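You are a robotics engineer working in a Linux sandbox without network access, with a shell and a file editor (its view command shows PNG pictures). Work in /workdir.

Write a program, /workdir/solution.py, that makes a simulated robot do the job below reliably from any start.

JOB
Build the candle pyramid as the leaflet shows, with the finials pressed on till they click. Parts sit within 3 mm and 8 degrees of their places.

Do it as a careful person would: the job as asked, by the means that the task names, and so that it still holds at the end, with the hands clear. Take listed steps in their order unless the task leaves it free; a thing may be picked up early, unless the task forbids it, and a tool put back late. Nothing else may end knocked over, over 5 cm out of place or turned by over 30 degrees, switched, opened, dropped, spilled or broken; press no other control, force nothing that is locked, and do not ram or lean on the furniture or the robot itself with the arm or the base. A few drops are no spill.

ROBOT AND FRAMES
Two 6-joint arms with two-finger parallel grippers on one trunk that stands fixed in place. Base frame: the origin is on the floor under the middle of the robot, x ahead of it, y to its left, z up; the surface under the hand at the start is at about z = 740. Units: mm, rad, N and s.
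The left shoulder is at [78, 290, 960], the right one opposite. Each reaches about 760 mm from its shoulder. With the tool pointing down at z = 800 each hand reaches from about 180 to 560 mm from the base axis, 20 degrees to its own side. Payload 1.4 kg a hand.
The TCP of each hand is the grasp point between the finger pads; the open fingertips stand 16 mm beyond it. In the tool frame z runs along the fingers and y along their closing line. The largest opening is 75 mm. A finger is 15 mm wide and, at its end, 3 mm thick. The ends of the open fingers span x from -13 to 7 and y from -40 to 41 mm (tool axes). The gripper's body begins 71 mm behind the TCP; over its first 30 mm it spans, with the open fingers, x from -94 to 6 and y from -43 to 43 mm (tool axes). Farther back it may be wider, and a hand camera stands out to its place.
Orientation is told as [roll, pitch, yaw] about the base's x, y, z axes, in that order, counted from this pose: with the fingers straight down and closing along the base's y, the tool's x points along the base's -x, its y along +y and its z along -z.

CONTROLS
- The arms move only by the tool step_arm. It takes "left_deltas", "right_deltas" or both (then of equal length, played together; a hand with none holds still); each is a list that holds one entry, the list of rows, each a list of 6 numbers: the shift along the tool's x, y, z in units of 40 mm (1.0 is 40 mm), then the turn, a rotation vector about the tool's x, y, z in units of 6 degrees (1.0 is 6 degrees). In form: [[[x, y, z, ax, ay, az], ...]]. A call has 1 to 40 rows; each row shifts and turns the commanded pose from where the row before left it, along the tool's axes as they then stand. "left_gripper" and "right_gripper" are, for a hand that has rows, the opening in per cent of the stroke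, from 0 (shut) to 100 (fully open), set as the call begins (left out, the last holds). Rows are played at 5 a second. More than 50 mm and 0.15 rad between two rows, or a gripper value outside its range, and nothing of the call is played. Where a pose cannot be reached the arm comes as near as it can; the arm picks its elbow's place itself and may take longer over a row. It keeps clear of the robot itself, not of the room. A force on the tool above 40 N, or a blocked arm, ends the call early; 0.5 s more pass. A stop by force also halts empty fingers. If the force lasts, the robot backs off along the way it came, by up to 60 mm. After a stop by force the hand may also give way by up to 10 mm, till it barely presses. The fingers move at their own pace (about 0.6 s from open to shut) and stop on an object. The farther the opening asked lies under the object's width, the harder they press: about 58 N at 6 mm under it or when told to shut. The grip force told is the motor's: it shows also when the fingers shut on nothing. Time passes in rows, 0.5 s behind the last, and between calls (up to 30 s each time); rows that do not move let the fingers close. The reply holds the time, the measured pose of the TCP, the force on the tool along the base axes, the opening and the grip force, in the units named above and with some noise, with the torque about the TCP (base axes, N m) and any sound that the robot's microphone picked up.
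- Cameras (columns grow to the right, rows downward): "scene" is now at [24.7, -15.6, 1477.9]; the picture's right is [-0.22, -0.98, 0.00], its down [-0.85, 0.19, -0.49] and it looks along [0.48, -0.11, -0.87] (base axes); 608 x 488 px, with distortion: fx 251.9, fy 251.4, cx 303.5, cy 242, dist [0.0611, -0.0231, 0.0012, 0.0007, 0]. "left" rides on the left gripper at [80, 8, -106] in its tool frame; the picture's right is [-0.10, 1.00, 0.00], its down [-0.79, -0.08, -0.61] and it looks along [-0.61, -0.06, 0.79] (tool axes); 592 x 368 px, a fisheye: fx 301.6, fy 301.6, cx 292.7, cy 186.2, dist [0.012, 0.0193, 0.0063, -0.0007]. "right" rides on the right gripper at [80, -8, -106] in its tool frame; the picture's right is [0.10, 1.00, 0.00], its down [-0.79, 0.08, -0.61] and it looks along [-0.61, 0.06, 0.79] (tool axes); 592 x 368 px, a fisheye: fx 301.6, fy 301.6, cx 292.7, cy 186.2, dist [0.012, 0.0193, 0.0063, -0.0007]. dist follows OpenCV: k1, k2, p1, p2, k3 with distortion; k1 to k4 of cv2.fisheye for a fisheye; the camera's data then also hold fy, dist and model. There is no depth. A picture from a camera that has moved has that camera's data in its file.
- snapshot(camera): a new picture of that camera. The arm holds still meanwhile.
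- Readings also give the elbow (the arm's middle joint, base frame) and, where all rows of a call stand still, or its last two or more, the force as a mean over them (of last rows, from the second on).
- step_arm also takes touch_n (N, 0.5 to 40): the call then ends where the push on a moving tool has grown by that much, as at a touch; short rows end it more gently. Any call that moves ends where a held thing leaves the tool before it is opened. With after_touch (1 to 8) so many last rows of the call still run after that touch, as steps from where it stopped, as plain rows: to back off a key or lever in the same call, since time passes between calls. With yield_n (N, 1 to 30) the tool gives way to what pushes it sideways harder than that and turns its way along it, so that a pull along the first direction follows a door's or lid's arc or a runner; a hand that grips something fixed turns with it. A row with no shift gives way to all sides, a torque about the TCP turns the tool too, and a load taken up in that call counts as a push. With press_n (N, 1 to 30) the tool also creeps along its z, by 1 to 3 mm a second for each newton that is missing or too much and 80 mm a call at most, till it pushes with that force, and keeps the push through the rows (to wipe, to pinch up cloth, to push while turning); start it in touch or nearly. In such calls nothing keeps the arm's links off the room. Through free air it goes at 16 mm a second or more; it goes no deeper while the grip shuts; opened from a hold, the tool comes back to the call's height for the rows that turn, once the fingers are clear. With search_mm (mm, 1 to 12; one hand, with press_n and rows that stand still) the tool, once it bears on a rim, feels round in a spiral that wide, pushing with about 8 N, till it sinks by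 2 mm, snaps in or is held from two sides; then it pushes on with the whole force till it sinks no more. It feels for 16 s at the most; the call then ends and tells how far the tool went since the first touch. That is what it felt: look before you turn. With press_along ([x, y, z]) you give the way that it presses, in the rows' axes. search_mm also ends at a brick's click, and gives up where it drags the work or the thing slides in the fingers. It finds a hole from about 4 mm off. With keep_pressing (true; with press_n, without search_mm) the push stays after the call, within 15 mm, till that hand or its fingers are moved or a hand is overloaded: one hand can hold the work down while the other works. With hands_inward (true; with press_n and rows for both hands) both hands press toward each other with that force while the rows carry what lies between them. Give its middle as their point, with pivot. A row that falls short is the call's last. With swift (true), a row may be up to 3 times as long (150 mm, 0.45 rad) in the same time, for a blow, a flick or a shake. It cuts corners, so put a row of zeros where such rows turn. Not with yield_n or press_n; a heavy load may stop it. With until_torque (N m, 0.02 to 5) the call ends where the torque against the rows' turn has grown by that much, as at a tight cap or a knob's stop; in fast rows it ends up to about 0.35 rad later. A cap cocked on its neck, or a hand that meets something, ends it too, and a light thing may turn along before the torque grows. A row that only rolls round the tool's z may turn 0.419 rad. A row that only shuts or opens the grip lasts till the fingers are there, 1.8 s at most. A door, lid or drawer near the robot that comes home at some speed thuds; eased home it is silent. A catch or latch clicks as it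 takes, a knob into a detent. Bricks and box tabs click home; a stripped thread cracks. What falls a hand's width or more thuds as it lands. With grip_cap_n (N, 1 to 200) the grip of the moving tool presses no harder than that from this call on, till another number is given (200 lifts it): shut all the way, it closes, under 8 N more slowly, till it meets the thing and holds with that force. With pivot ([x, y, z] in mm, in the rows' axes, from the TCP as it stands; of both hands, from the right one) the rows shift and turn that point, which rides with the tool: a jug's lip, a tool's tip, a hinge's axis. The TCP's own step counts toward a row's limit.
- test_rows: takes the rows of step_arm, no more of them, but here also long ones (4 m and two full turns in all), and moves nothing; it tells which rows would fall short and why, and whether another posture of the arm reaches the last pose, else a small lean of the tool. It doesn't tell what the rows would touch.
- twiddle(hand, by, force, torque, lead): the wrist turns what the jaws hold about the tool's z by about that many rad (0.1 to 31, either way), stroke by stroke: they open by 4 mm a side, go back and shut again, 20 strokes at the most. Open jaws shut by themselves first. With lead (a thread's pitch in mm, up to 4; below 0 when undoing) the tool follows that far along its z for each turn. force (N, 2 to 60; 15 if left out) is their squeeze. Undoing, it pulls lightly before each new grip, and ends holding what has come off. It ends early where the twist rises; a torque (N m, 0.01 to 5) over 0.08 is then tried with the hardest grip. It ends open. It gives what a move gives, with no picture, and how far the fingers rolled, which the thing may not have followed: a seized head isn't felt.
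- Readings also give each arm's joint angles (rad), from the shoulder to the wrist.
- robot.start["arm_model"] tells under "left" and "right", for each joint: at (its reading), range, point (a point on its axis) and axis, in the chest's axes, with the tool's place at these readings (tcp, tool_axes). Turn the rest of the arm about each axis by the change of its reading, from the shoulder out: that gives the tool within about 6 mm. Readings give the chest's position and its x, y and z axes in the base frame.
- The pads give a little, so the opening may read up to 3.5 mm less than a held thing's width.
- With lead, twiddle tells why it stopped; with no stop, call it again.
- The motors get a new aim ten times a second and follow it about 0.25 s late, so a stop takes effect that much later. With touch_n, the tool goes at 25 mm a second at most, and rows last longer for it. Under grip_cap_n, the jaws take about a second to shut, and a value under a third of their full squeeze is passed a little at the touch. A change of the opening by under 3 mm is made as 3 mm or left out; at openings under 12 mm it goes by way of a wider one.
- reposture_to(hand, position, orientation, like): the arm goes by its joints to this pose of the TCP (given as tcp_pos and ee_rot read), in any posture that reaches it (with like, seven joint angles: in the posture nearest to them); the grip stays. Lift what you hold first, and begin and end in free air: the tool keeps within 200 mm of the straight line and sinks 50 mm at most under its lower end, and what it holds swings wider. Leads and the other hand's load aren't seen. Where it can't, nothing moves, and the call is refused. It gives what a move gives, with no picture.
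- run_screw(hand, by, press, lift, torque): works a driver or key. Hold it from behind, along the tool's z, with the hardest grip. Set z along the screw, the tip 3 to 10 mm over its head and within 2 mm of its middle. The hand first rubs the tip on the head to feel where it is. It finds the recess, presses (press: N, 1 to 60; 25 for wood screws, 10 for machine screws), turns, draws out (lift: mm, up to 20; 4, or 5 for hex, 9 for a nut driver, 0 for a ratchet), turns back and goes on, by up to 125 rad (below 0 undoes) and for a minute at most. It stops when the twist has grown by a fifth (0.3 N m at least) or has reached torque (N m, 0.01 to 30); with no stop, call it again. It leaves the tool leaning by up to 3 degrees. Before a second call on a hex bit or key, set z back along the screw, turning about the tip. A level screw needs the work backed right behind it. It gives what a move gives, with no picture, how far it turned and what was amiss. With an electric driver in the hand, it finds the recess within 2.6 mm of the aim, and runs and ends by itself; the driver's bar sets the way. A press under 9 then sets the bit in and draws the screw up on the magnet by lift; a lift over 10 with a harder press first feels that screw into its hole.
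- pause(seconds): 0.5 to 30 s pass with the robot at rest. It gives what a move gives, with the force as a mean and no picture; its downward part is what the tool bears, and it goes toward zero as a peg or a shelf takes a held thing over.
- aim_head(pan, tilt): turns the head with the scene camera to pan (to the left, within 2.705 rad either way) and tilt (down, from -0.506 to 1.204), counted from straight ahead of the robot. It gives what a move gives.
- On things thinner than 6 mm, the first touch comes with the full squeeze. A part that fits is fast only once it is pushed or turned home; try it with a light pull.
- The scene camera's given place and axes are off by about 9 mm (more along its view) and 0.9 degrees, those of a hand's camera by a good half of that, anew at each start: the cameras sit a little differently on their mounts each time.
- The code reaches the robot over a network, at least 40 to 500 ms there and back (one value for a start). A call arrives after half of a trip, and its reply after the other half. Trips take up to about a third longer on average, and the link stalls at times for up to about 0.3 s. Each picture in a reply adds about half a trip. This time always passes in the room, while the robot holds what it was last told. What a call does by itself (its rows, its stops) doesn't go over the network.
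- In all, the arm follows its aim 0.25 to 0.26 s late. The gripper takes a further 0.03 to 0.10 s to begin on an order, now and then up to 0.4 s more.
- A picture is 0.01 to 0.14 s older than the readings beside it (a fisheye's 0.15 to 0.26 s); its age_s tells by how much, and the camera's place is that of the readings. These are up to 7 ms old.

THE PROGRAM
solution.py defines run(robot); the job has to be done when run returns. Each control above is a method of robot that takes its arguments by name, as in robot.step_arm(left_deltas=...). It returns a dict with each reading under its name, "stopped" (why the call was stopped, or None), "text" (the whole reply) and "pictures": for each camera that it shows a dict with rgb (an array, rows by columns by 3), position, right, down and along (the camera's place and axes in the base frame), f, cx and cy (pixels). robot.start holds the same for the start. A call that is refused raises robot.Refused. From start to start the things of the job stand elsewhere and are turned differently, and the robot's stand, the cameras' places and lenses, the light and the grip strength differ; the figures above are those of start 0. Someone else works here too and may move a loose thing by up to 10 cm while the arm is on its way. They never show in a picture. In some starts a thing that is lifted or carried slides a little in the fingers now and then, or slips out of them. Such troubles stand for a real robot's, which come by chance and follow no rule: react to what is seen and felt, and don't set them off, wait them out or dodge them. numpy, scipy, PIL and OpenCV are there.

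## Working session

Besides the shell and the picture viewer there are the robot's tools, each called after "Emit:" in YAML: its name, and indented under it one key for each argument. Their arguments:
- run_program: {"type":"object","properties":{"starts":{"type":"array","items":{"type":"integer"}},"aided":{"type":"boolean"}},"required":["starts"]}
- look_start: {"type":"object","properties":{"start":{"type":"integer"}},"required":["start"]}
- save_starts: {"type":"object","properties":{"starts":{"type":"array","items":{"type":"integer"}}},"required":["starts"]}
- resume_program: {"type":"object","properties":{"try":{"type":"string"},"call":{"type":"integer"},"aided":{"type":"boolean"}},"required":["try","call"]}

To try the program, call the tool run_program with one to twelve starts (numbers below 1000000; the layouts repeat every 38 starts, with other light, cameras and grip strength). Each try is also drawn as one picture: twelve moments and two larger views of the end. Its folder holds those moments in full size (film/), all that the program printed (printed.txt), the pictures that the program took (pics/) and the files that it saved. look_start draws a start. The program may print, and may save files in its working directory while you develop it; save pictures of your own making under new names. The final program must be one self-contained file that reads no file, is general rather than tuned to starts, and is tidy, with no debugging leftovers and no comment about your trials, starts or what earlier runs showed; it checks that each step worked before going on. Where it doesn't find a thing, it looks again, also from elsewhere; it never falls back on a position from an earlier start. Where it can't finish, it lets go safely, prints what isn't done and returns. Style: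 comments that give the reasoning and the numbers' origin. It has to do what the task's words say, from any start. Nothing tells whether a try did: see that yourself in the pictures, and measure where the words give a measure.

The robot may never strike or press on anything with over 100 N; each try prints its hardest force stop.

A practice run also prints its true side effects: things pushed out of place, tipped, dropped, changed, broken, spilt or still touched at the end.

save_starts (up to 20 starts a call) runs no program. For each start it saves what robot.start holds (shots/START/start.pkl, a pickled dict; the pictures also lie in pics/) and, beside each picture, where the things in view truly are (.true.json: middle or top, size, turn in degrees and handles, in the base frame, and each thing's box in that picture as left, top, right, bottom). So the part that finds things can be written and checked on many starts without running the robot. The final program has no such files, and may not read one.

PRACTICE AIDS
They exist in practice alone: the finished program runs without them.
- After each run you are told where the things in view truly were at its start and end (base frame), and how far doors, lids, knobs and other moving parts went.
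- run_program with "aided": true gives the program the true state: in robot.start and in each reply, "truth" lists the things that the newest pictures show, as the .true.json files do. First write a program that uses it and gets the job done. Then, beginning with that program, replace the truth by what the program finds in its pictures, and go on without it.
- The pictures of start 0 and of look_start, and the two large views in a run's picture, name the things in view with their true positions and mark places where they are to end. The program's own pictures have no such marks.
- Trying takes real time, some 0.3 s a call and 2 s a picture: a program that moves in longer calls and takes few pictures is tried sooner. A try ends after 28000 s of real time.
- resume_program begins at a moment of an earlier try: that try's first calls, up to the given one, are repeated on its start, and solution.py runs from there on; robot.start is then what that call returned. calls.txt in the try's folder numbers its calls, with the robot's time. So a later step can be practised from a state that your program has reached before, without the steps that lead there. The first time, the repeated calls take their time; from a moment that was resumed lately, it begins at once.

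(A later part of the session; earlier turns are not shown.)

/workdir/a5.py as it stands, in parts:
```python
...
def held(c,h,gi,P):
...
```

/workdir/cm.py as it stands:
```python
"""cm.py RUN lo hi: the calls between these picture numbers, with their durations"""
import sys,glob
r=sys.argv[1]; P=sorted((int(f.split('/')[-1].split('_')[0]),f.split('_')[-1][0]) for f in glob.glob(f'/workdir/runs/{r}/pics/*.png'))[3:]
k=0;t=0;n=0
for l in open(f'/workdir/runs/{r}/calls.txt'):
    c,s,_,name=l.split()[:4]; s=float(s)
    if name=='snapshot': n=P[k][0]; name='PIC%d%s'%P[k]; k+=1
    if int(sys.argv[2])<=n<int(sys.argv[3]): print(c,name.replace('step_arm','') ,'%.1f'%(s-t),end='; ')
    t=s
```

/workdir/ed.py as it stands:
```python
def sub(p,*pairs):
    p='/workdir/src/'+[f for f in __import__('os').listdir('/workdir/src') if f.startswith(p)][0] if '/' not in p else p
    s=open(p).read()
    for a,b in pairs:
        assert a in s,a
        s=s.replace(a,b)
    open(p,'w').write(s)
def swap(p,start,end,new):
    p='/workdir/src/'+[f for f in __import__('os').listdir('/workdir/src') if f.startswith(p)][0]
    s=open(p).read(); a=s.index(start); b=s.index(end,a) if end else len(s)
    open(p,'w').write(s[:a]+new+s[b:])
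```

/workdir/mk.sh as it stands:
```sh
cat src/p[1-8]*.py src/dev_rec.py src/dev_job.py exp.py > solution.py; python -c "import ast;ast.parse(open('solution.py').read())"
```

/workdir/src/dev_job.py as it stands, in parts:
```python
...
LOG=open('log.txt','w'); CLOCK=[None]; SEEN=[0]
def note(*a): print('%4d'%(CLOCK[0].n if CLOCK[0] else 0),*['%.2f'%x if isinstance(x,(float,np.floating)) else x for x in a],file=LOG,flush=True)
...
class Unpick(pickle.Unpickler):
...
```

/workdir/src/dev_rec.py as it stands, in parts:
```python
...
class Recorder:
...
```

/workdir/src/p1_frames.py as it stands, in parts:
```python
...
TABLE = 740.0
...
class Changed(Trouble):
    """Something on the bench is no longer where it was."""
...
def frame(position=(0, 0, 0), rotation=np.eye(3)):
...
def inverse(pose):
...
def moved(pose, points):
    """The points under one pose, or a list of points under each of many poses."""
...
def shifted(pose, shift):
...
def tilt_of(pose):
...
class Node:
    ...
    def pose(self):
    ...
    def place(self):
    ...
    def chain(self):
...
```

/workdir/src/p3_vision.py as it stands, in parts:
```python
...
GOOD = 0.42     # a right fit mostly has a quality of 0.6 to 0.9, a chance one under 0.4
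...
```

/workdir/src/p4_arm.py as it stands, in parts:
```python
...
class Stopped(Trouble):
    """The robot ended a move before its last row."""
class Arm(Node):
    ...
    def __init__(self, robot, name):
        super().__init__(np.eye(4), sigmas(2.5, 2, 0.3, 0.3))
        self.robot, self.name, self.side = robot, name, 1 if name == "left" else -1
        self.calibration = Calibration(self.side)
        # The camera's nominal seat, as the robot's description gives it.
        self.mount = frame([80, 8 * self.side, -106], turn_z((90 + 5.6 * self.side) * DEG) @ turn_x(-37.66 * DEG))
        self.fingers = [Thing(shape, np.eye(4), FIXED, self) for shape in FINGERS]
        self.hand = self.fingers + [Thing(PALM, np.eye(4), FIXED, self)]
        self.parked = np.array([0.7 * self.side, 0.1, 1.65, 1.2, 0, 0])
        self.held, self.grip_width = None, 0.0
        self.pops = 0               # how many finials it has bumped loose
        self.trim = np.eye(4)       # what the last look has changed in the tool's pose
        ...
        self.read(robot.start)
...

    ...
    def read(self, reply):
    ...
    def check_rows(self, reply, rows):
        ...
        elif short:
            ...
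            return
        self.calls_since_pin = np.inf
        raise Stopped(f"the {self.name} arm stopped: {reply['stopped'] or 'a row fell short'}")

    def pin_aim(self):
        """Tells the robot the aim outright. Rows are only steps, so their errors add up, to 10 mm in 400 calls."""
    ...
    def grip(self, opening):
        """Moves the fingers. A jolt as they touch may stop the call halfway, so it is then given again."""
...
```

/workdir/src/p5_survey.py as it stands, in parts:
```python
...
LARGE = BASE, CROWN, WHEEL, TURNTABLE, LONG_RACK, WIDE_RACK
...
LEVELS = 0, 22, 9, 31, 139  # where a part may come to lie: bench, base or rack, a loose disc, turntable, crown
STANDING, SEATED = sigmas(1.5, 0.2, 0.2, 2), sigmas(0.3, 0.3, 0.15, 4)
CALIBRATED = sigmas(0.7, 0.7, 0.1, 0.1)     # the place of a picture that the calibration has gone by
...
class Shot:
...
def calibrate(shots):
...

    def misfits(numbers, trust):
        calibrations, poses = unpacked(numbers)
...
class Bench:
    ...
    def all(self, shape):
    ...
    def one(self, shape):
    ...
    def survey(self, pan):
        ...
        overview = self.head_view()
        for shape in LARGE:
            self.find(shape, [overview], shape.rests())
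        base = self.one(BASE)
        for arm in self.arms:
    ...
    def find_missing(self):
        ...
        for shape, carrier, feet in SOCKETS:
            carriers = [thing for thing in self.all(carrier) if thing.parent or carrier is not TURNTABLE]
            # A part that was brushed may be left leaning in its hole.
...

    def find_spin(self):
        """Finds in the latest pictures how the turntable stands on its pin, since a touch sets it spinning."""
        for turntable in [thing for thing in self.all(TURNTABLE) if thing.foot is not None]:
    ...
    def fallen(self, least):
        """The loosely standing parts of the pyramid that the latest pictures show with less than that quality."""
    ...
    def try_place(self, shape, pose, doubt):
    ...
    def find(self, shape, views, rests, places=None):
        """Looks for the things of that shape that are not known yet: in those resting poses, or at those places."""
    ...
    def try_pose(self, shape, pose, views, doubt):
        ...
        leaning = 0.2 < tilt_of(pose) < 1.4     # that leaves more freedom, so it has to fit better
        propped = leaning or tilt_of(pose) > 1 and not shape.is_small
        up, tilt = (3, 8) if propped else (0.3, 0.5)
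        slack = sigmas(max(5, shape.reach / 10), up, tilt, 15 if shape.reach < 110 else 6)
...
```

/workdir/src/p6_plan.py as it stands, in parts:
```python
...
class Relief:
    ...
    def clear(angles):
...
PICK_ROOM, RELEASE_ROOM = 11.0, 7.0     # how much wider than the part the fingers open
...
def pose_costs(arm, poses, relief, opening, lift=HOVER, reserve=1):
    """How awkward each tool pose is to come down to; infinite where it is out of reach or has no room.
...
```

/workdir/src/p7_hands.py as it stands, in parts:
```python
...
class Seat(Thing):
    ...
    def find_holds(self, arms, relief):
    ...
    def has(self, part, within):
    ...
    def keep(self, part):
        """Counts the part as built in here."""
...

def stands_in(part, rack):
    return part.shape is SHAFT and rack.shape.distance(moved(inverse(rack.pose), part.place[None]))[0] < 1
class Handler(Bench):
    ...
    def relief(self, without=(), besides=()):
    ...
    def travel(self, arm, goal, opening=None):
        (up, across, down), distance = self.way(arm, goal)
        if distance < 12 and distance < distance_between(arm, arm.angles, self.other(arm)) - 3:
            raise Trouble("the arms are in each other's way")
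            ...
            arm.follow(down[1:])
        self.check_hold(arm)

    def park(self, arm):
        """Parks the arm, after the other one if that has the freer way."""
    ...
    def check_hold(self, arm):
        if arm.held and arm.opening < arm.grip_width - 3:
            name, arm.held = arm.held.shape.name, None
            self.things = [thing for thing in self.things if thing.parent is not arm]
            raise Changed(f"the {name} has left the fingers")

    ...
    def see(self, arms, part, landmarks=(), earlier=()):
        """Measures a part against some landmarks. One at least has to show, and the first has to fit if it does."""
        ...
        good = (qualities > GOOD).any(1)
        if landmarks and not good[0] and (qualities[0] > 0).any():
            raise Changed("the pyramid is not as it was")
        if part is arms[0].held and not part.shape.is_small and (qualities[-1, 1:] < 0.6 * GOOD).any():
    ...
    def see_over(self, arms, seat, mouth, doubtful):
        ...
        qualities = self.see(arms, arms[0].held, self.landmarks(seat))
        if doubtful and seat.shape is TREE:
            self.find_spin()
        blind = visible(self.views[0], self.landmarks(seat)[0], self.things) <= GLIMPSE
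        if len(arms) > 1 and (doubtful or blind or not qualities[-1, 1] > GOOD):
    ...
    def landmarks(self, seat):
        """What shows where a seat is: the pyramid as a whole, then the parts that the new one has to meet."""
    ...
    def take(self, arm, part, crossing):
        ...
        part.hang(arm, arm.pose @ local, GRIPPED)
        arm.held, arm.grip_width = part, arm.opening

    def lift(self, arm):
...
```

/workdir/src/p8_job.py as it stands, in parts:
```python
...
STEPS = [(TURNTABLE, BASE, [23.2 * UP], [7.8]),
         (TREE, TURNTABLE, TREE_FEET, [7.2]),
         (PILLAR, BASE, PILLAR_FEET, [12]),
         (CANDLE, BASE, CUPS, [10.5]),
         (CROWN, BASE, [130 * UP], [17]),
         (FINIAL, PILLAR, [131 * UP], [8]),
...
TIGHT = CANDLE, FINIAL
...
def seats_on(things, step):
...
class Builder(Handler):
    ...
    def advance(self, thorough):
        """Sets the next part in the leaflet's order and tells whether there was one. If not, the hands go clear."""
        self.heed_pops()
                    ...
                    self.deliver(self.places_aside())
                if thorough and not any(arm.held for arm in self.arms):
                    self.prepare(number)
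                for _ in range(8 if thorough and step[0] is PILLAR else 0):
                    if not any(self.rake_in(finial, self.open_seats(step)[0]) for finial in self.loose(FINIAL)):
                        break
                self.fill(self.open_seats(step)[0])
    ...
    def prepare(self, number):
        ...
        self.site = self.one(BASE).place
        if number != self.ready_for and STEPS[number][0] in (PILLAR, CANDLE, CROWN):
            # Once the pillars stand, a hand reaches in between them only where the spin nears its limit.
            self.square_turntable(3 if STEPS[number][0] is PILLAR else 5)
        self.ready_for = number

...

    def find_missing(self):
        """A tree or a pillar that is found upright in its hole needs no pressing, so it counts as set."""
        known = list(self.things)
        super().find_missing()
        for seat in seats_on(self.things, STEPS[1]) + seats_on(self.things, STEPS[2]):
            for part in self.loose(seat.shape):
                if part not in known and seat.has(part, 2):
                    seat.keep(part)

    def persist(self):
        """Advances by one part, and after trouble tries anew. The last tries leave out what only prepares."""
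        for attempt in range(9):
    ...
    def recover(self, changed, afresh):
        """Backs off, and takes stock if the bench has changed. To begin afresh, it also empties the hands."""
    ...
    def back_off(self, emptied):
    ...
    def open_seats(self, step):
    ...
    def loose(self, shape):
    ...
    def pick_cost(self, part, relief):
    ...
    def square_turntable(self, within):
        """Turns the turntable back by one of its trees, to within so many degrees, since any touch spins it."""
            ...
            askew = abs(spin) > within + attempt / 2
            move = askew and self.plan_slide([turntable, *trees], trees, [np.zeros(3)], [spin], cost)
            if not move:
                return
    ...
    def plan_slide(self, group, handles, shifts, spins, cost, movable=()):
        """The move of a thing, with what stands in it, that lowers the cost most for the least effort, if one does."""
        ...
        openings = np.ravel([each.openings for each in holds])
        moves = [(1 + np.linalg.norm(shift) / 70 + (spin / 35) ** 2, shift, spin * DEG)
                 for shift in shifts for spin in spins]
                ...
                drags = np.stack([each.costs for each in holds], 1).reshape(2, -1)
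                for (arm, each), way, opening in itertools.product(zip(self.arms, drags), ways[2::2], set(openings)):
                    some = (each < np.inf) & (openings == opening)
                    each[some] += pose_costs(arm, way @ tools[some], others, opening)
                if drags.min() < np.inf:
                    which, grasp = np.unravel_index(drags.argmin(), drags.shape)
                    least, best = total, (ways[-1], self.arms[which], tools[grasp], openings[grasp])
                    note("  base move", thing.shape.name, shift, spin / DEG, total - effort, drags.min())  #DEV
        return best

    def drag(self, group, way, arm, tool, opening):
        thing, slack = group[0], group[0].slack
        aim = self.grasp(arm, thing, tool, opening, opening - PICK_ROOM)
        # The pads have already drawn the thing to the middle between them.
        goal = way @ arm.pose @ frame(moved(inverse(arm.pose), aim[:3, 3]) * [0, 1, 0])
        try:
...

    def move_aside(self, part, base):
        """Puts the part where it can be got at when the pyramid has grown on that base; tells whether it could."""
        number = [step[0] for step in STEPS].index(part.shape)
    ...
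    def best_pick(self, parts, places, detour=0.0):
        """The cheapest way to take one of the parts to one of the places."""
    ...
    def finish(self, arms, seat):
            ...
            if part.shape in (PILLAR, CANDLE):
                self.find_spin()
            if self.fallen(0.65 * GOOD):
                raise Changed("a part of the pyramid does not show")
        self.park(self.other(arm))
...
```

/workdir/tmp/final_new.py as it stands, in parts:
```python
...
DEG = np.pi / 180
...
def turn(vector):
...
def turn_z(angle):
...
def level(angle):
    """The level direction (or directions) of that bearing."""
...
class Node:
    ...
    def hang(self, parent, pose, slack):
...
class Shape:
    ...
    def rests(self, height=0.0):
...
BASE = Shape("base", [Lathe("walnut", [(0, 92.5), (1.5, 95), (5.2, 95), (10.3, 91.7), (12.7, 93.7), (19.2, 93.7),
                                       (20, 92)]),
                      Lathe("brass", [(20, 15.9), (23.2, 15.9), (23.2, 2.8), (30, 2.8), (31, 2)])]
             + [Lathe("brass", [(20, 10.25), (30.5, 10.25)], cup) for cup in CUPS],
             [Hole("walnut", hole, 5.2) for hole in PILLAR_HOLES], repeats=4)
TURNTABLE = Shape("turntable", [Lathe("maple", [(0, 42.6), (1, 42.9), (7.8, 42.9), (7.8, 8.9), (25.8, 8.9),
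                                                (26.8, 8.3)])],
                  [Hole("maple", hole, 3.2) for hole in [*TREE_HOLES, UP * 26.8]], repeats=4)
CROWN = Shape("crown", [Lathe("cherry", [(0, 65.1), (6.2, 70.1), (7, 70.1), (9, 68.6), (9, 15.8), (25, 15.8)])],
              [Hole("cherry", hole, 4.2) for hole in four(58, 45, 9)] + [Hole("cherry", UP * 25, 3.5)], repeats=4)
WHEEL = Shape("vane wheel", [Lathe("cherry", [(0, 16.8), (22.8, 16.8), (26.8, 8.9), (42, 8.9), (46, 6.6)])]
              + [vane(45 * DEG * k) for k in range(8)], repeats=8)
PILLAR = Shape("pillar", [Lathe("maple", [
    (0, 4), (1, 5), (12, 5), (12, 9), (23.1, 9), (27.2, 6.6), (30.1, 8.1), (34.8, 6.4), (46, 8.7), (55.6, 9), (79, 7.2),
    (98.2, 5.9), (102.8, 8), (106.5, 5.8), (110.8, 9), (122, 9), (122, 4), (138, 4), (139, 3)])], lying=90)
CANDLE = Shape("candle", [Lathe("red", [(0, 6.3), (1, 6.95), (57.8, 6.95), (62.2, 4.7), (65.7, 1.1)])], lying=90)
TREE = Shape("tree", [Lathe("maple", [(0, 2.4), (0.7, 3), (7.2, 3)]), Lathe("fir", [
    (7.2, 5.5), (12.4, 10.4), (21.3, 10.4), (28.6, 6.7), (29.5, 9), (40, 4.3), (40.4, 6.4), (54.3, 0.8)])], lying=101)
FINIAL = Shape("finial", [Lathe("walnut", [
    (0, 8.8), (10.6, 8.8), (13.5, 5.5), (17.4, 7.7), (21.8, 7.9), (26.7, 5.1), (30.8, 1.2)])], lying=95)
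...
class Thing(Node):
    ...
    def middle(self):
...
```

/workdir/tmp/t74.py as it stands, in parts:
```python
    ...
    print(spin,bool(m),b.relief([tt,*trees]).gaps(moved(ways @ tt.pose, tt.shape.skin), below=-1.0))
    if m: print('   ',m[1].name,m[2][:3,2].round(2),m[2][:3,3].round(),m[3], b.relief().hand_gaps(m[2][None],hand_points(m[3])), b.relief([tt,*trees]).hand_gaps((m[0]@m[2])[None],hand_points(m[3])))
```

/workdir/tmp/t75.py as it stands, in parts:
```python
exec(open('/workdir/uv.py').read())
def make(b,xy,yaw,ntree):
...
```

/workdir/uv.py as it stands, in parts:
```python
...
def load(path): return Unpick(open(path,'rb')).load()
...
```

```bash
cd /workdir && cat > tmp/e73.py <<'E'
import sys; sys.path.insert(0,'/workdir')
from ed import *
sub('p4',('''        self.held, self.grip_width = None, 0.0
''','''        self.held, self.grip_width, self.slipped = None, 0.0, False
'''),
('''        self.calls_since_pin = np.inf
        raise Stopped(''','''        self.calls_since_pin = np.inf
        self.slipped |= "left the tool" in str(reply["stopped"])
        raise Stopped('''))
sub('p7',('''        (up, across, down), distance = self.way(arm, goal)
''','''        self.check_hold(arm)
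        (up, across, down), distance = self.way(arm, goal)
'''),
('''        if arm.held and arm.opening < arm.grip_width - 3:
            name, arm.held = arm.held.shape.name, None
            self.things = [thing for thing in self.things if thing.parent is not arm]
''','''        """Raises if the held part is gone. The fingers may have shut on its tip since, so they are opened."""
        if arm.held and (arm.slipped or arm.opening < arm.grip_width - 3):
            name, arm.held = arm.held.shape.name, None
            self.things = [thing for thing in self.things if thing.parent is not arm]
            arm.grip(arm.grip_width + 2 + RELEASE_ROOM)
'''),
('''        arm.held, arm.grip_width = part, arm.opening
''','''        arm.held, arm.grip_width, arm.slipped = part, arm.opening, False
'''),
('''        if doubtful and seat.shape is TREE:
            self.find_spin()
''','''        if seat.shape is TREE and (doubtful or misfits(qualities[-2])):
            self.find_spin()
            if misfits(self.see(arms, arms[0].held, self.landmarks(seat))[-2]):
                raise Changed("the turntable is not as it was")
'''),
('''        if landmarks and not good[0] and (qualities[0] > 0).any():
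''','''        if landmarks and misfits(qualities[0]):
'''),
('''def stands_in(part, rack):''','''def misfits(qualities):
    """Whether a thing should show in some of the pictures, but fits in none."""
    return (qualities > 0).any() and not (qualities > GOOD).any()


def stands_in(part, rack):'''))
sub('p7',('misfits(','is_amiss('))

sub('p5',('''STANDING, SEATED =''','''DISCS, PERCHES = (TURNTABLE, CROWN, WHEEL), (27, 139, 175)  # a disc may also lie on the pin, the pillars or the crown
STANDING, SEATED ='''),
('''        for shape in LARGE:
            self.find(shape, self.views, shape.rests())
        # The leaflet''','''        for height, shape in [*itertools.product([0], LARGE), *itertools.product(PERCHES, DISCS)]:
            self.find(shape, self.views, shape.rests(height))
        # The leaflet'''),
('''if thing.parent or carrier is not TURNTABLE]''','''if carrier is not TURNTABLE or thing.place[2] > TABLE + 5]'''),
('''        self.find_spin()
        for part in self.fallen(GOOD):
''','''        self.check_pin()
        self.find_spin()
        for part in self.fallen(GOOD):
'''),
('''    def find_spin(self):
''','''    def check_pin(self):
        """A turntable that is found off its pin counts as loose again, and its trees as missing."""
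        for turntable in [thing for thing in self.all(TURNTABLE) if thing.foot is not None]:
            known, self.things = self.things, [thing for thing in self.things if turntable not in thing.chain()]
            for height in (0, PERCHES[0]) if self.try_place(TURNTABLE, turntable.pose, 0.1)[0] < GOOD + 0.1 else ():
                self.find(TURNTABLE, self.views, TURNTABLE.rests(height))
            if all(np.linalg.norm(found.place - turntable.place) < 4 for found in self.all(TURNTABLE)):
                self.things = known

    def find_spin(self):
'''),
('''        propped = leaning or tilt_of(pose) > 1 and not shape.is_small
''','''        propped = leaning or tilt_of(pose) > 1 and not shape.is_small or shape in DISCS and pose[2, 3] > TABLE + 5
'''))

swap('p8','    def find_missing(self):','    def persist(self):','''    def find_missing(self):
        """A part that is found in its seat counts as set, unless it has to be pressed."""
        known = list(self.things)
        super().find_missing()
        for step in STEPS:
            built = [thing for thing in self.things if thing.shape is BASE or thing.foot is not None]
            for seat, part in itertools.product(seats_on(built, step), self.loose(step[0])):
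                if part not in known and part.shape not in TIGHT and seat.has(part, 2):
                    seat.keep(part)

''')
sub('p8',('''                if thorough and not any(arm.held for arm in self.arms):
                    self.prepare(number)
''','''                if thorough and not any(arm.held for arm in self.arms):
                    if step[0] in DISCS and self.clear_disc(self.one(step[0])):
                        return True
                    self.prepare(number)
'''),
('''        """Sets the next part in the leaflet's order and tells whether there was one. If not, the hands go clear."""''',
 '''        """Does the next thing in the leaflet's order and tells whether there was one. If not, the hands go clear."""'''),
('''        if number != self.ready_for and STEPS[number][0] in (PILLAR, CANDLE, CROWN):
            # Once the pillars stand, a hand reaches in between them only where the spin nears its limit.
            self.square_turntable(3 if STEPS[number][0] is PILLAR else 5)
''','''        if STEPS[number][0] is PILLAR or number != self.ready_for and STEPS[number][0] in (CANDLE, CROWN):
            # Once pillars stand, a hand reaches in between them only where the spin nears its limit.
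            self.square_turntable(5 - len(self.loose(PILLAR)) / 2)
'''),
('''    def move_aside(self, part, base):
''','''    def clear_disc(self, disc):
        """Takes a loose part off a disc that is to be set; tells whether it has."""
        riders = [part for part in self.loose(TREE) + self.loose(FINIAL)
                  if np.hypot(*(part.middle - disc.place)[:2]) < disc.shape.radius and part.middle[2] > disc.middle[2]]
        return any(self.move_aside(part, self.one(BASE)) for part in riders)

    def move_aside(self, part, base):
'''),
('''            move = askew and self.plan_slide([turntable, *trees], trees, [np.zeros(3)], [spin], cost)
''','''            stroke = np.clip(spin, -20, 20)     # so far a straight way is within half a millimetre of the arc
            move = askew and self.plan_slide([turntable, *trees], trees, [np.zeros(3)], [stroke], cost)
'''),
('''        moves = [(1 + np.linalg.norm(shift)''','''        axes = np.repeat([handle.place for handle in handles], len(tools) // len(handles), 0)
        moves = [(1 + np.linalg.norm(shift)'''),
('''                for (arm, each), way, opening in itertools.product(zip(self.arms, drags), ways[2::2], set(openings)):
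                    some = (each < np.inf) & (openings == opening)
                    each[some] += pose_costs(arm, way @ tools[some], others, opening)
''','''                # A tree turns in its hole, so the hand need not swing toward a pillar with it.
                stops = [shifted(tools, moved(way, axes) - axes) if thing.shape is TURNTABLE else way @ tools
                         for way in ways[2::2]]
                for (arm, each), stop, opening in itertools.product(zip(self.arms, drags), stops, set(openings)):
                    some = (each < np.inf) & (openings == opening)
                    each[some] += pose_costs(arm, stop[some], others, opening)
'''),
('''                    least, best = total, (ways[-1], self.arms[which], tools[grasp], openings[grasp])
''','''                    least, best = total, (ways[-1], self.arms[which], tools[grasp], stops[-1][grasp], openings[grasp])
'''),
('''    def drag(self, group, way, arm, tool, opening):
''','''    def drag(self, group, way, arm, tool, end, opening):
        """Moves a thing, with what stands in it, that way: the hand grips it at one pose and goes to another."""
'''),
('''        goal = way @ arm.pose @ frame(''','''        goal = end @ inverse(tool) @ arm.pose @ frame('''))
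E
python tmp/e73.py && grep -n "def shifted" -A4 src/p1_frames.py && sed -i 's/m\[3\]/m[4]/g; s/(m\[0\]@m\[2\])/m[3]/' tmp/t74.py && python tmp/t74.py | grep -v False; rm -f tmp/w/log.txt; time python tmp/t75.py "[(300,328)]"; cut -c1-200 tmp/w/log.txt
```

```text
96:def shifted(pose, shift):
97-    return frame(pose[..., :3, 3] + shift, pose[..., :3, :3])
98-
99-
100-def adjoint(pose):
-6 True [-1. -1. -1. -1. -1.]
    right [ 0.66  0.62 -0.42] [517. -54. 812.] 24.0 [3.28] [2.28]
-7 True [-1. -1. -1. -1. -1.]
    right [ 0.67  0.61 -0.42] [516. -53. 812.] 24.0 [2.28] [2.28]
-7.6 True [-1. -1. -1. -1. -1.]
    right [ 0.68  0.6  -0.42] [516. -53. 812.] 24.0 [2.28] [2.28]
-8 True [-1. -1. -1. -1. -1.]
    right [ 0.68  0.59 -0.42] [516. -53. 812.] 24.0 [2.28] [2.72]
-9 True [-1. -1. -1. -1. -1.]
    right [ 0.69  0.58 -0.42] [516. -52. 812.] 24.0 [1.28] [4.28]
8 True [-1. -1. -1. -1. -1.]
    right [ 0.72  0.55 -0.42] [521. -58. 812.] 24.0 [1.72] [2.28]
20 True [-1. -1. -1. -1. -1.]
    left [ 0.46 -0.82 -0.34] [519.  -5. 811.] 24.0 [1.77] [1.99]
300
   base [590.7  13.8 740. ] tilt 0.1 yaw 33 None
   turntable [586.7  19.3 769.5] tilt 12.2 yaw 57 None
   tree [564.7  39.4 764.5] tilt 13.0 yaw -2 None
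   tree [607.3  41.5 767.6] tilt 12.9 yaw 8 None
   tree [610.1  -0.2 777.8] tilt 25.1 yaw 12 None
   tree [ 356.4 -130.   740. ] tilt 0.3 yaw 0 None
   seats [[611.7, 3.9, 775.5], [602.7, 44.5, 766.9], [570.5, -5.7, 773.2], [561.5, 34.9, 764.6]]
   0   find turntable 0.29/0.42@[632, -400, 753] 0.24/0.42@[652, -396, 753]
   0   find turntable 0.49/0.47@[585, 22, 783] 0.26/0.30@[600, -496, 780]
   0   fallen
   0   find tree 0.50/0.00@[563, 43, 792] 0.46/0.00@[605, 45, 794] 0.39/0.00@[605, 5, 803] 0.08/0.00@[570, -6, 800]
   0   find tree 0.80/0.00@[562, 45, 791] 0.79/0.00@[562, 45, 791] 0.79/0.00@[562, 45, 791] 0.79/0.00@[562, 45, 791] 0.79/0.00@[605, 47, 794]
   0   find tree 0.58/0.64@[357, -130, 767]
real	0m15.756s
user	0m14.926s
sys	0m0.629s
```

```bash
cd /workdir && cp exp.py tmp/exp_orig.py && python cm.py 058_start2053 537 557; echo; cat > exp.py <<'E'
def run(robot):
    CLOCK[0]=r=Recorder(robot); first=robot.start['time_s']<700
    b=Unpick(open('/workdir/runs/rf2064/state59.pkl' if first else '/workdir/runs/rf2053/state57.pkl','rb')).load()
    b.robot=r
    for a in b.arms:
        a.robot=r; a.slipped=False; a.read(robot.start); a.aim=a.motors+[0,.02,-.015,0,0,0]; a.pin_aim()
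    xy,yaw,counts,spin=((591,13.7),33,(1,2),0) if first else ((553,-29),39,(1,4,4),-7.6)
    base=b.one(BASE); base.hang(None,frame([*xy,TABLE],turn_z(yaw*DEG)),STANDING)
    b.things=[t for t in b.things if t.shape not in [s[0] for s in STEPS[:len(counts)]]]
    for k,n in enumerate(counts):
        for s in seats_on(b.things,STEPS[k])[:n]:
            t=Thing(s.shape,s.pose@frame(rotation=turn_z(spin*DEG*(k==0))),SEATED); s.keep(t); b.things.append(t)
    try:
        b.recover(True,False); b.mishaps=[]; b.site=b.one(BASE).place; b.ready_for=len(counts)-1
        if first:
            for _ in range(12):
                b.persist()
                if not b.open_seats(STEPS[0]) and len(b.open_seats(STEPS[1]))<3: break
        else:
            b.square_turntable(5); b.back_off(False)
        note('DONE')
    except Exception: traceback.print_exc(file=LOG,chain=False); LOG.flush()
E
bash mk.sh; cat src/dev_rec.py
```

```text
493 PIC537l 0.1; 494 PIC538r 0.2; 495  3.7; 496  1.9; 497  1.8; 498  1.6; 499  1.9; 500 PIC544l 0.1; 501 PIC545r 0.2; 502  7.0; 503 reposture_to 0.9; 504  6.0; 505  3.4; 506  6.2; 507  8.0; 508  1.5; 509 PIC554l 0.1; 510  2.1; 511  2.5; 
import pickle, time, sys, traceback
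np.set_printoptions(precision=2, suppress=True, linewidth=200)
class Recorder:
    def __init__(s, robot):
        s.robot, s.start, s.Refused, s.f, s.n, s.time = robot, robot.start, robot.Refused, open('rec.pkl', 'wb'), 0, 0
        s.truth = robot.start.get('truth'); s.keep('start', {}, robot.start)
    def keep(s, name, k, r):
        for p in r.get('pictures', {}).values(): p['number'] = s.n
        s.time = r.get('time_s', s.time); s.truth = r.get('truth') or s.truth
        r = dict(r); r['pictures'] = {c: {a: b for a, b in p.items() if a != 'rgb'} for c, p in r.get('pictures', {}).items()}
        pickle.dump((name, k, r), s.f); s.f.flush()
    def __getattr__(s, name):
        if name.startswith('__'): raise AttributeError(name)
        def call(**k):
            r = getattr(s.robot, name)(**k); s.n += 1; s.keep(name, k, r); return r
        return call
```

Emit:
resume_program:
  try: "058_start2064"
  call: 261

```text
start 2064: the program ran to its end; ended at 770 s after 57 calls; force stops 0; side effects: none; picture: runs/059_start2064/film.png
truly, at the start (base frame, mm): pyramid base middle [621.0, 14.0, 755.0], turned -92.0 degrees; maple turntable middle [441.0, -250.0, 753.0], turned -77.0 degrees; cherry crown middle [644.0, -181.0, 752.0], turned -94.0 degrees; fan shaft middle [386.0, -153.0, 825.0], turned -94.0 degrees; vane wheel middle [648.0, 227.0, 763.0], turned -87.0 degrees; maple pillar middle [470.0, 282.0, 822.0], turned -88.0 degrees; turned tree middle [398.0, 339.0, 767.0], turned -51.0 degrees; red candle middle [416.0, 280.0, 780.0], turned -88.0 degrees; maple pillar middle [472.0, 234.0, 822.0], turned -88.0 degrees; turned tree middle [461.0, -9.0, 767.0], turned 143.0 degrees; red candle middle [418.0, 232.0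, 780.0], turned -88.0 degrees; maple pillar middle [474.0, 186.0, 822.0], turned -88.0 degrees; turned tree middle [354.0, -132.0, 767.0], turned 82.0 degrees; red candle middle [420.0, 184.0, 780.0], turned -88.0 degrees; maple pillar middle [476.0, 138.0, 822.0], turned -88.0 degrees; turned tree middle [464.0, -154.0, 767.0], turned 148.0 degrees
truly, at the end (base frame, mm): pyramid base middle [590.0, 6.0, 755.0], turned -58.0 degrees; maple turntable middle [585.0, 17.0, 782.0], turned -44.0 degrees; cherry crown middle [644.0, -181.0, 752.0], turned -94.0 degrees; fan shaft middle [386.0, -153.0, 825.0], turned -94.0 degrees; vane wheel middle [648.0, 227.0, 763.0], turned -87.0 degrees; turned tree middle [604.0, -1.0, 802.0], turned -101.0 degrees; maple pillar middle [472.0, 234.0, 822.0], turned -88.0 degrees; turned tree middle [737.0, 128.0, 749.0], turned -87.0 degrees; red candle middle [418.0, 232.0, 780.0], turned -88.0 degrees; maple pillar middle [474.0, 186.0, 822.0], turned -88.0 degrees; turned tree middle [354.0, -132.0, 767.0], turned 82.0 degrees; red candle middle [420.0, 184.0, 780.0], turned -88.0 degrees; maple pillar middle [476.0, 138.0, 822.0], turned -88.0 degrees; turned tree middle [457.0, -26.0, 768.0], turned -164.0 degrees; red candle middle [422.0, 136.0, 780.0], turned -88.0 degrees; walnut finial middle [637.0, -296.0, 749.0], turned -123.0 degrees
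Trouble: the tree is not where it was seen.
```

```bash
cd /workdir; cut -c1-170 runs/059_start2064/log.txt | tail -50; ls runs/059_start2064/pics | grep png | tr '\n' ' '
```

```text
   1   pin left [-0.38  1.06  1.46 -1.78 -0.19  0.42] None
   2   pin right [-1.15  1.39 -1.8   0.63 -1.85  0.06] None
  31   find turntable 0.29/0.43@[632, -400, 753] 0.23/0.43@[652, -396, 753]
  31   find turntable 0.49/0.47@[586, 22, 782] 0.28/0.30@[616, -372, 780]
  31   fallen
  31   find tree 0.50/0.00@[563, 43, 791] 0.46/0.00@[605, 45, 794] 0.40/0.00@[606, 5, 802] 0.10/0.00@[571, -6, 800]
  31   find tree 0.81/0.00@[605, 46, 793] 0.80/0.00@[605, 47, 794] 0.80/0.00@[605, 47, 794] 0.80/0.00@[605, 46, 794]
  31   find tree 0.58/0.65@[357, -130, 767]
  31 CLEAR tree [563.  43. 791.]
  31   pick [563.1   42.98 791.19] tilt 0 left 1.42 [ 0.54 -0.2  -0.82]
  33     settle 1 [-0.38 -0.03  1.07] [ 0.28 -0.01  0.12]
  35   look 1 tu82 ba66 tr43 arm [-0.8 -0.3 -0.2]
  35     settle 0 [ 0.43 -1.63 -0.79] [0.01 0.03 0.35]
  37   look 2 tu82 ba57 tr39 arm [ 0.3 -0.1  0.2]
  38     settle 1 [-0.43  0.04 -1.  ] [-0.25  0.05  0.22]
  38    at grasp [ 0.43 -0.04  1.  ]
  39    opening 19.50 21 [17.19  0.46 28.82]
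  41   look 3 tu86 ba59 tr77 arm [ 0.2 -0.3  0.6]
  41   deliver station [460.   -20.   767.15] 0.85 [ 0.33 -0.28 -0.9 ]
  44     settle 1 [ 0.6   1.41 -0.08] [-0.01 -0.13 -0.31]
  45     settle 0 [ 0.87  0.67 -1.75] [ 0.08  0.1  -0.5 ]
  46   look 4 lo93 tu79 tr74 arm [-0.5 -0.1  1.1]
  47     settle 1 [-0.06 -0.08 -0.63] [-0.08 -1.09 -0.53]
  51 CLEAR tree [605.  46. 793.]
  51   pick [604.99  46.3  793.28] tilt 13 left 5.09 [ 0.51 -0.12 -0.85]
  53   pin left [0.22 0.1  0.12 0.04 0.43 0.09] None
  55     settle 1 [ 0.41 -0.88  1.38] [ 0.49  0.26 -0.01]
  57   look 5 tu80 ba71 tr18 arm [-2.4 -1.4 -1.7]
  57 TROUBLE the tree is not where it was seen
Traceback (most recent call last):
  File "solution.py", line 2922, in run
    b.persist()
    ~~~~~~~~~^^
  File "solution.py", line 2412, in persist
    note("TROUBLE", trouble); trouble_hook(self)  #DEV
                              ^^^^^^^^^^^^
NameError: name 'trouble_hook' is not defined
304_scene.png 306_left.png 308_left.png 310_left.png 312_left.png 314_left.png 316_left.png 318_left.png 320_left.png 323_left.png 326_right.png 328_right.png 330_right.png 332_right.png 338_left.png 340_left.png 344_left.png 349_left.png 361_left.png 
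```

View /workdir/runs/059_start2064/film.png

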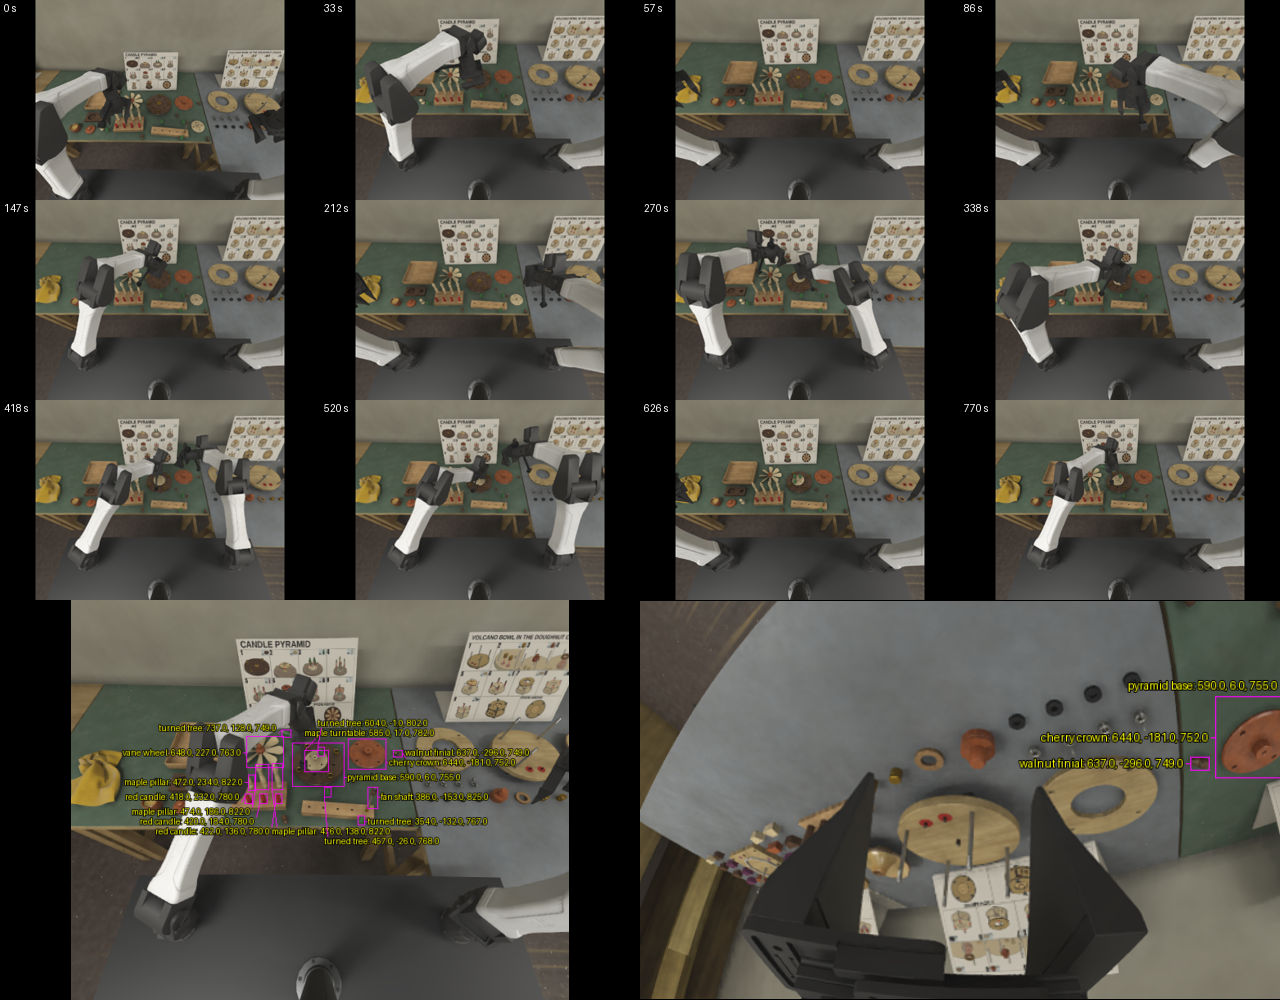

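```bash
cd /workdir && python pw.py 059_start2064 338,340,344,361 2
```

```text
(no output)
```

View /workdir/tmp/a.png

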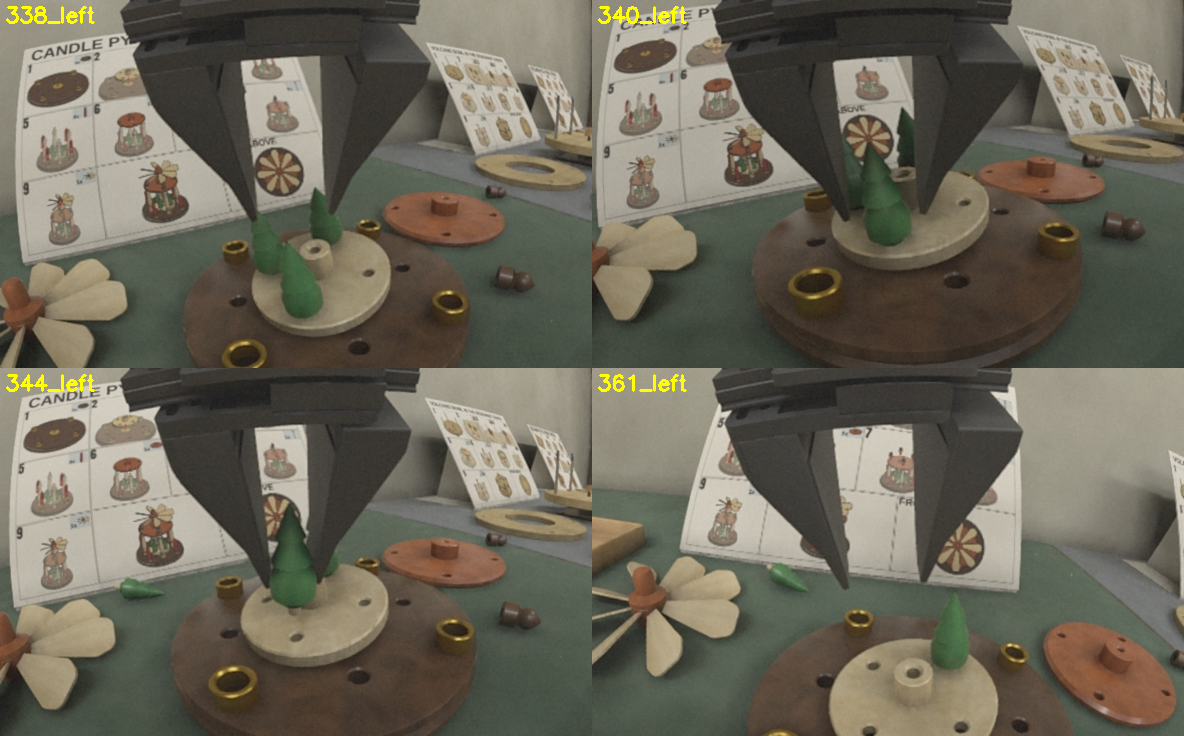

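```bash
cd /workdir && cat > tmp/t77.py <<'E'
__name__='x'
exec(open('/workdir/tmp/t75.py').read())
b=load('/workdir/runs/rf2064/state59.pkl')
for which in((0,1,2),(0,1,3),(0,1),(0,),(0,1,2,3)):
  o=[]
  for yaw,d in((57,125),(33,0),(33,200),(10,280),(80,60)):
    make(b,(591,13.7),33,0); tt=b.one(TURNTABLE); tt.foot=None
    tt.hang(None,frame(np.r_[591,13.7,769.5]+8*level(d*DEG),turn(12*DEG*level((d+90)*DEG))@turn_z(yaw*DEG)),STANDING)
    S=seats_on([tt],STEPS[1])
    for k in which: t=Thing(TREE,S[k].pose,SEATED); S[k].keep(t); b.things.append(t)
    seat=seats_on(b.things,STEPS[0])[0]; seat.find_holds(b.arms,b.relief([tt,*b.all(TREE)]))
    o.append('%.0f/%.0f'%(b.pick_cost(tt,b.relief([tt])),b.best_pick([tt],[seat])[0]))
  print(which,o)
E
time python tmp/t77.py
```

```text
(0, 1, 2) ['18/20', '12/14', '12/13', '13/14', '12/19']
(0, 1, 3) ['13/14', '13/19', '14/17', '13/19', '16/19']
(0, 1) ['8/9', '8/12', '8/9', '8/9', '8/14']
(0,) ['1/4', '2/4', '1/3', '2/4', '2/4']
(0, 1, 2, 3) ['18/20', '18/20', '17/18', '18/19', '18/25']
real	0m8.325s
user	0m7.430s
sys	0m0.728s
```

```bash
cd /workdir && ls src && wc -l src/*.py && cat mk.sh && cat fin.py && cat tmp/exp_orig.py | head -50
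```

```text
dev_job.py
dev_rec.py
p1_frames.py
p2_shapes.py
p3_vision.py
p4_arm.py
p5_survey.py
p6_plan.py
p7_hands.py
p8_job.py
p9_run.py
    43 src/dev_job.py
    16 src/dev_rec.py
   167 src/p1_frames.py
   289 src/p2_shapes.py
   353 src/p3_vision.py
   386 src/p4_arm.py
   364 src/p5_survey.py
   273 src/p6_plan.py
   442 src/p7_hands.py
   572 src/p8_job.py
    15 src/p9_run.py
  2920 total
cat src/p[1-8]*.py src/dev_rec.py src/dev_job.py exp.py > solution.py; python -c "import ast;ast.parse(open('solution.py').read())"
"""Builds the final solution.py: drops #DEV lines; a '#DEV-' guard also dedents its body."""
import glob,ast
out,guard=[],None
for l in ''.join(open(f).read() for f in sorted(glob.glob('/workdir/src/p*.py'))).split('\n'):
    ind=len(l)-len(l.lstrip())
    if guard is not None and l.strip() and ind<=guard: guard=None
    if l.endswith('#DEV-'): guard=ind
    elif not l.endswith('#DEV'): out.append(l[4:] if guard is not None else l)
s='\n'.join(out); ast.parse(s); open('/workdir/solution.py','w').write(s); print(len(out),'lines; longest',max(map(len,out)))
TROUBLES=[0]
def trouble_hook(b):
    TROUBLES[0]+=1
    if os.path.exists('/workdir/tmp/stop_on_trouble') or TROUBLES[0]>13 or CLOCK[0].time>5000: traceback.print_exc(file=LOG); raise RuntimeError('stop')
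def run(robot):
    b=begin(robot,Builder)
    try: b.build(); note('DONE')
    except Exception: traceback.print_exc(file=LOG,chain=False); LOG.flush()
```

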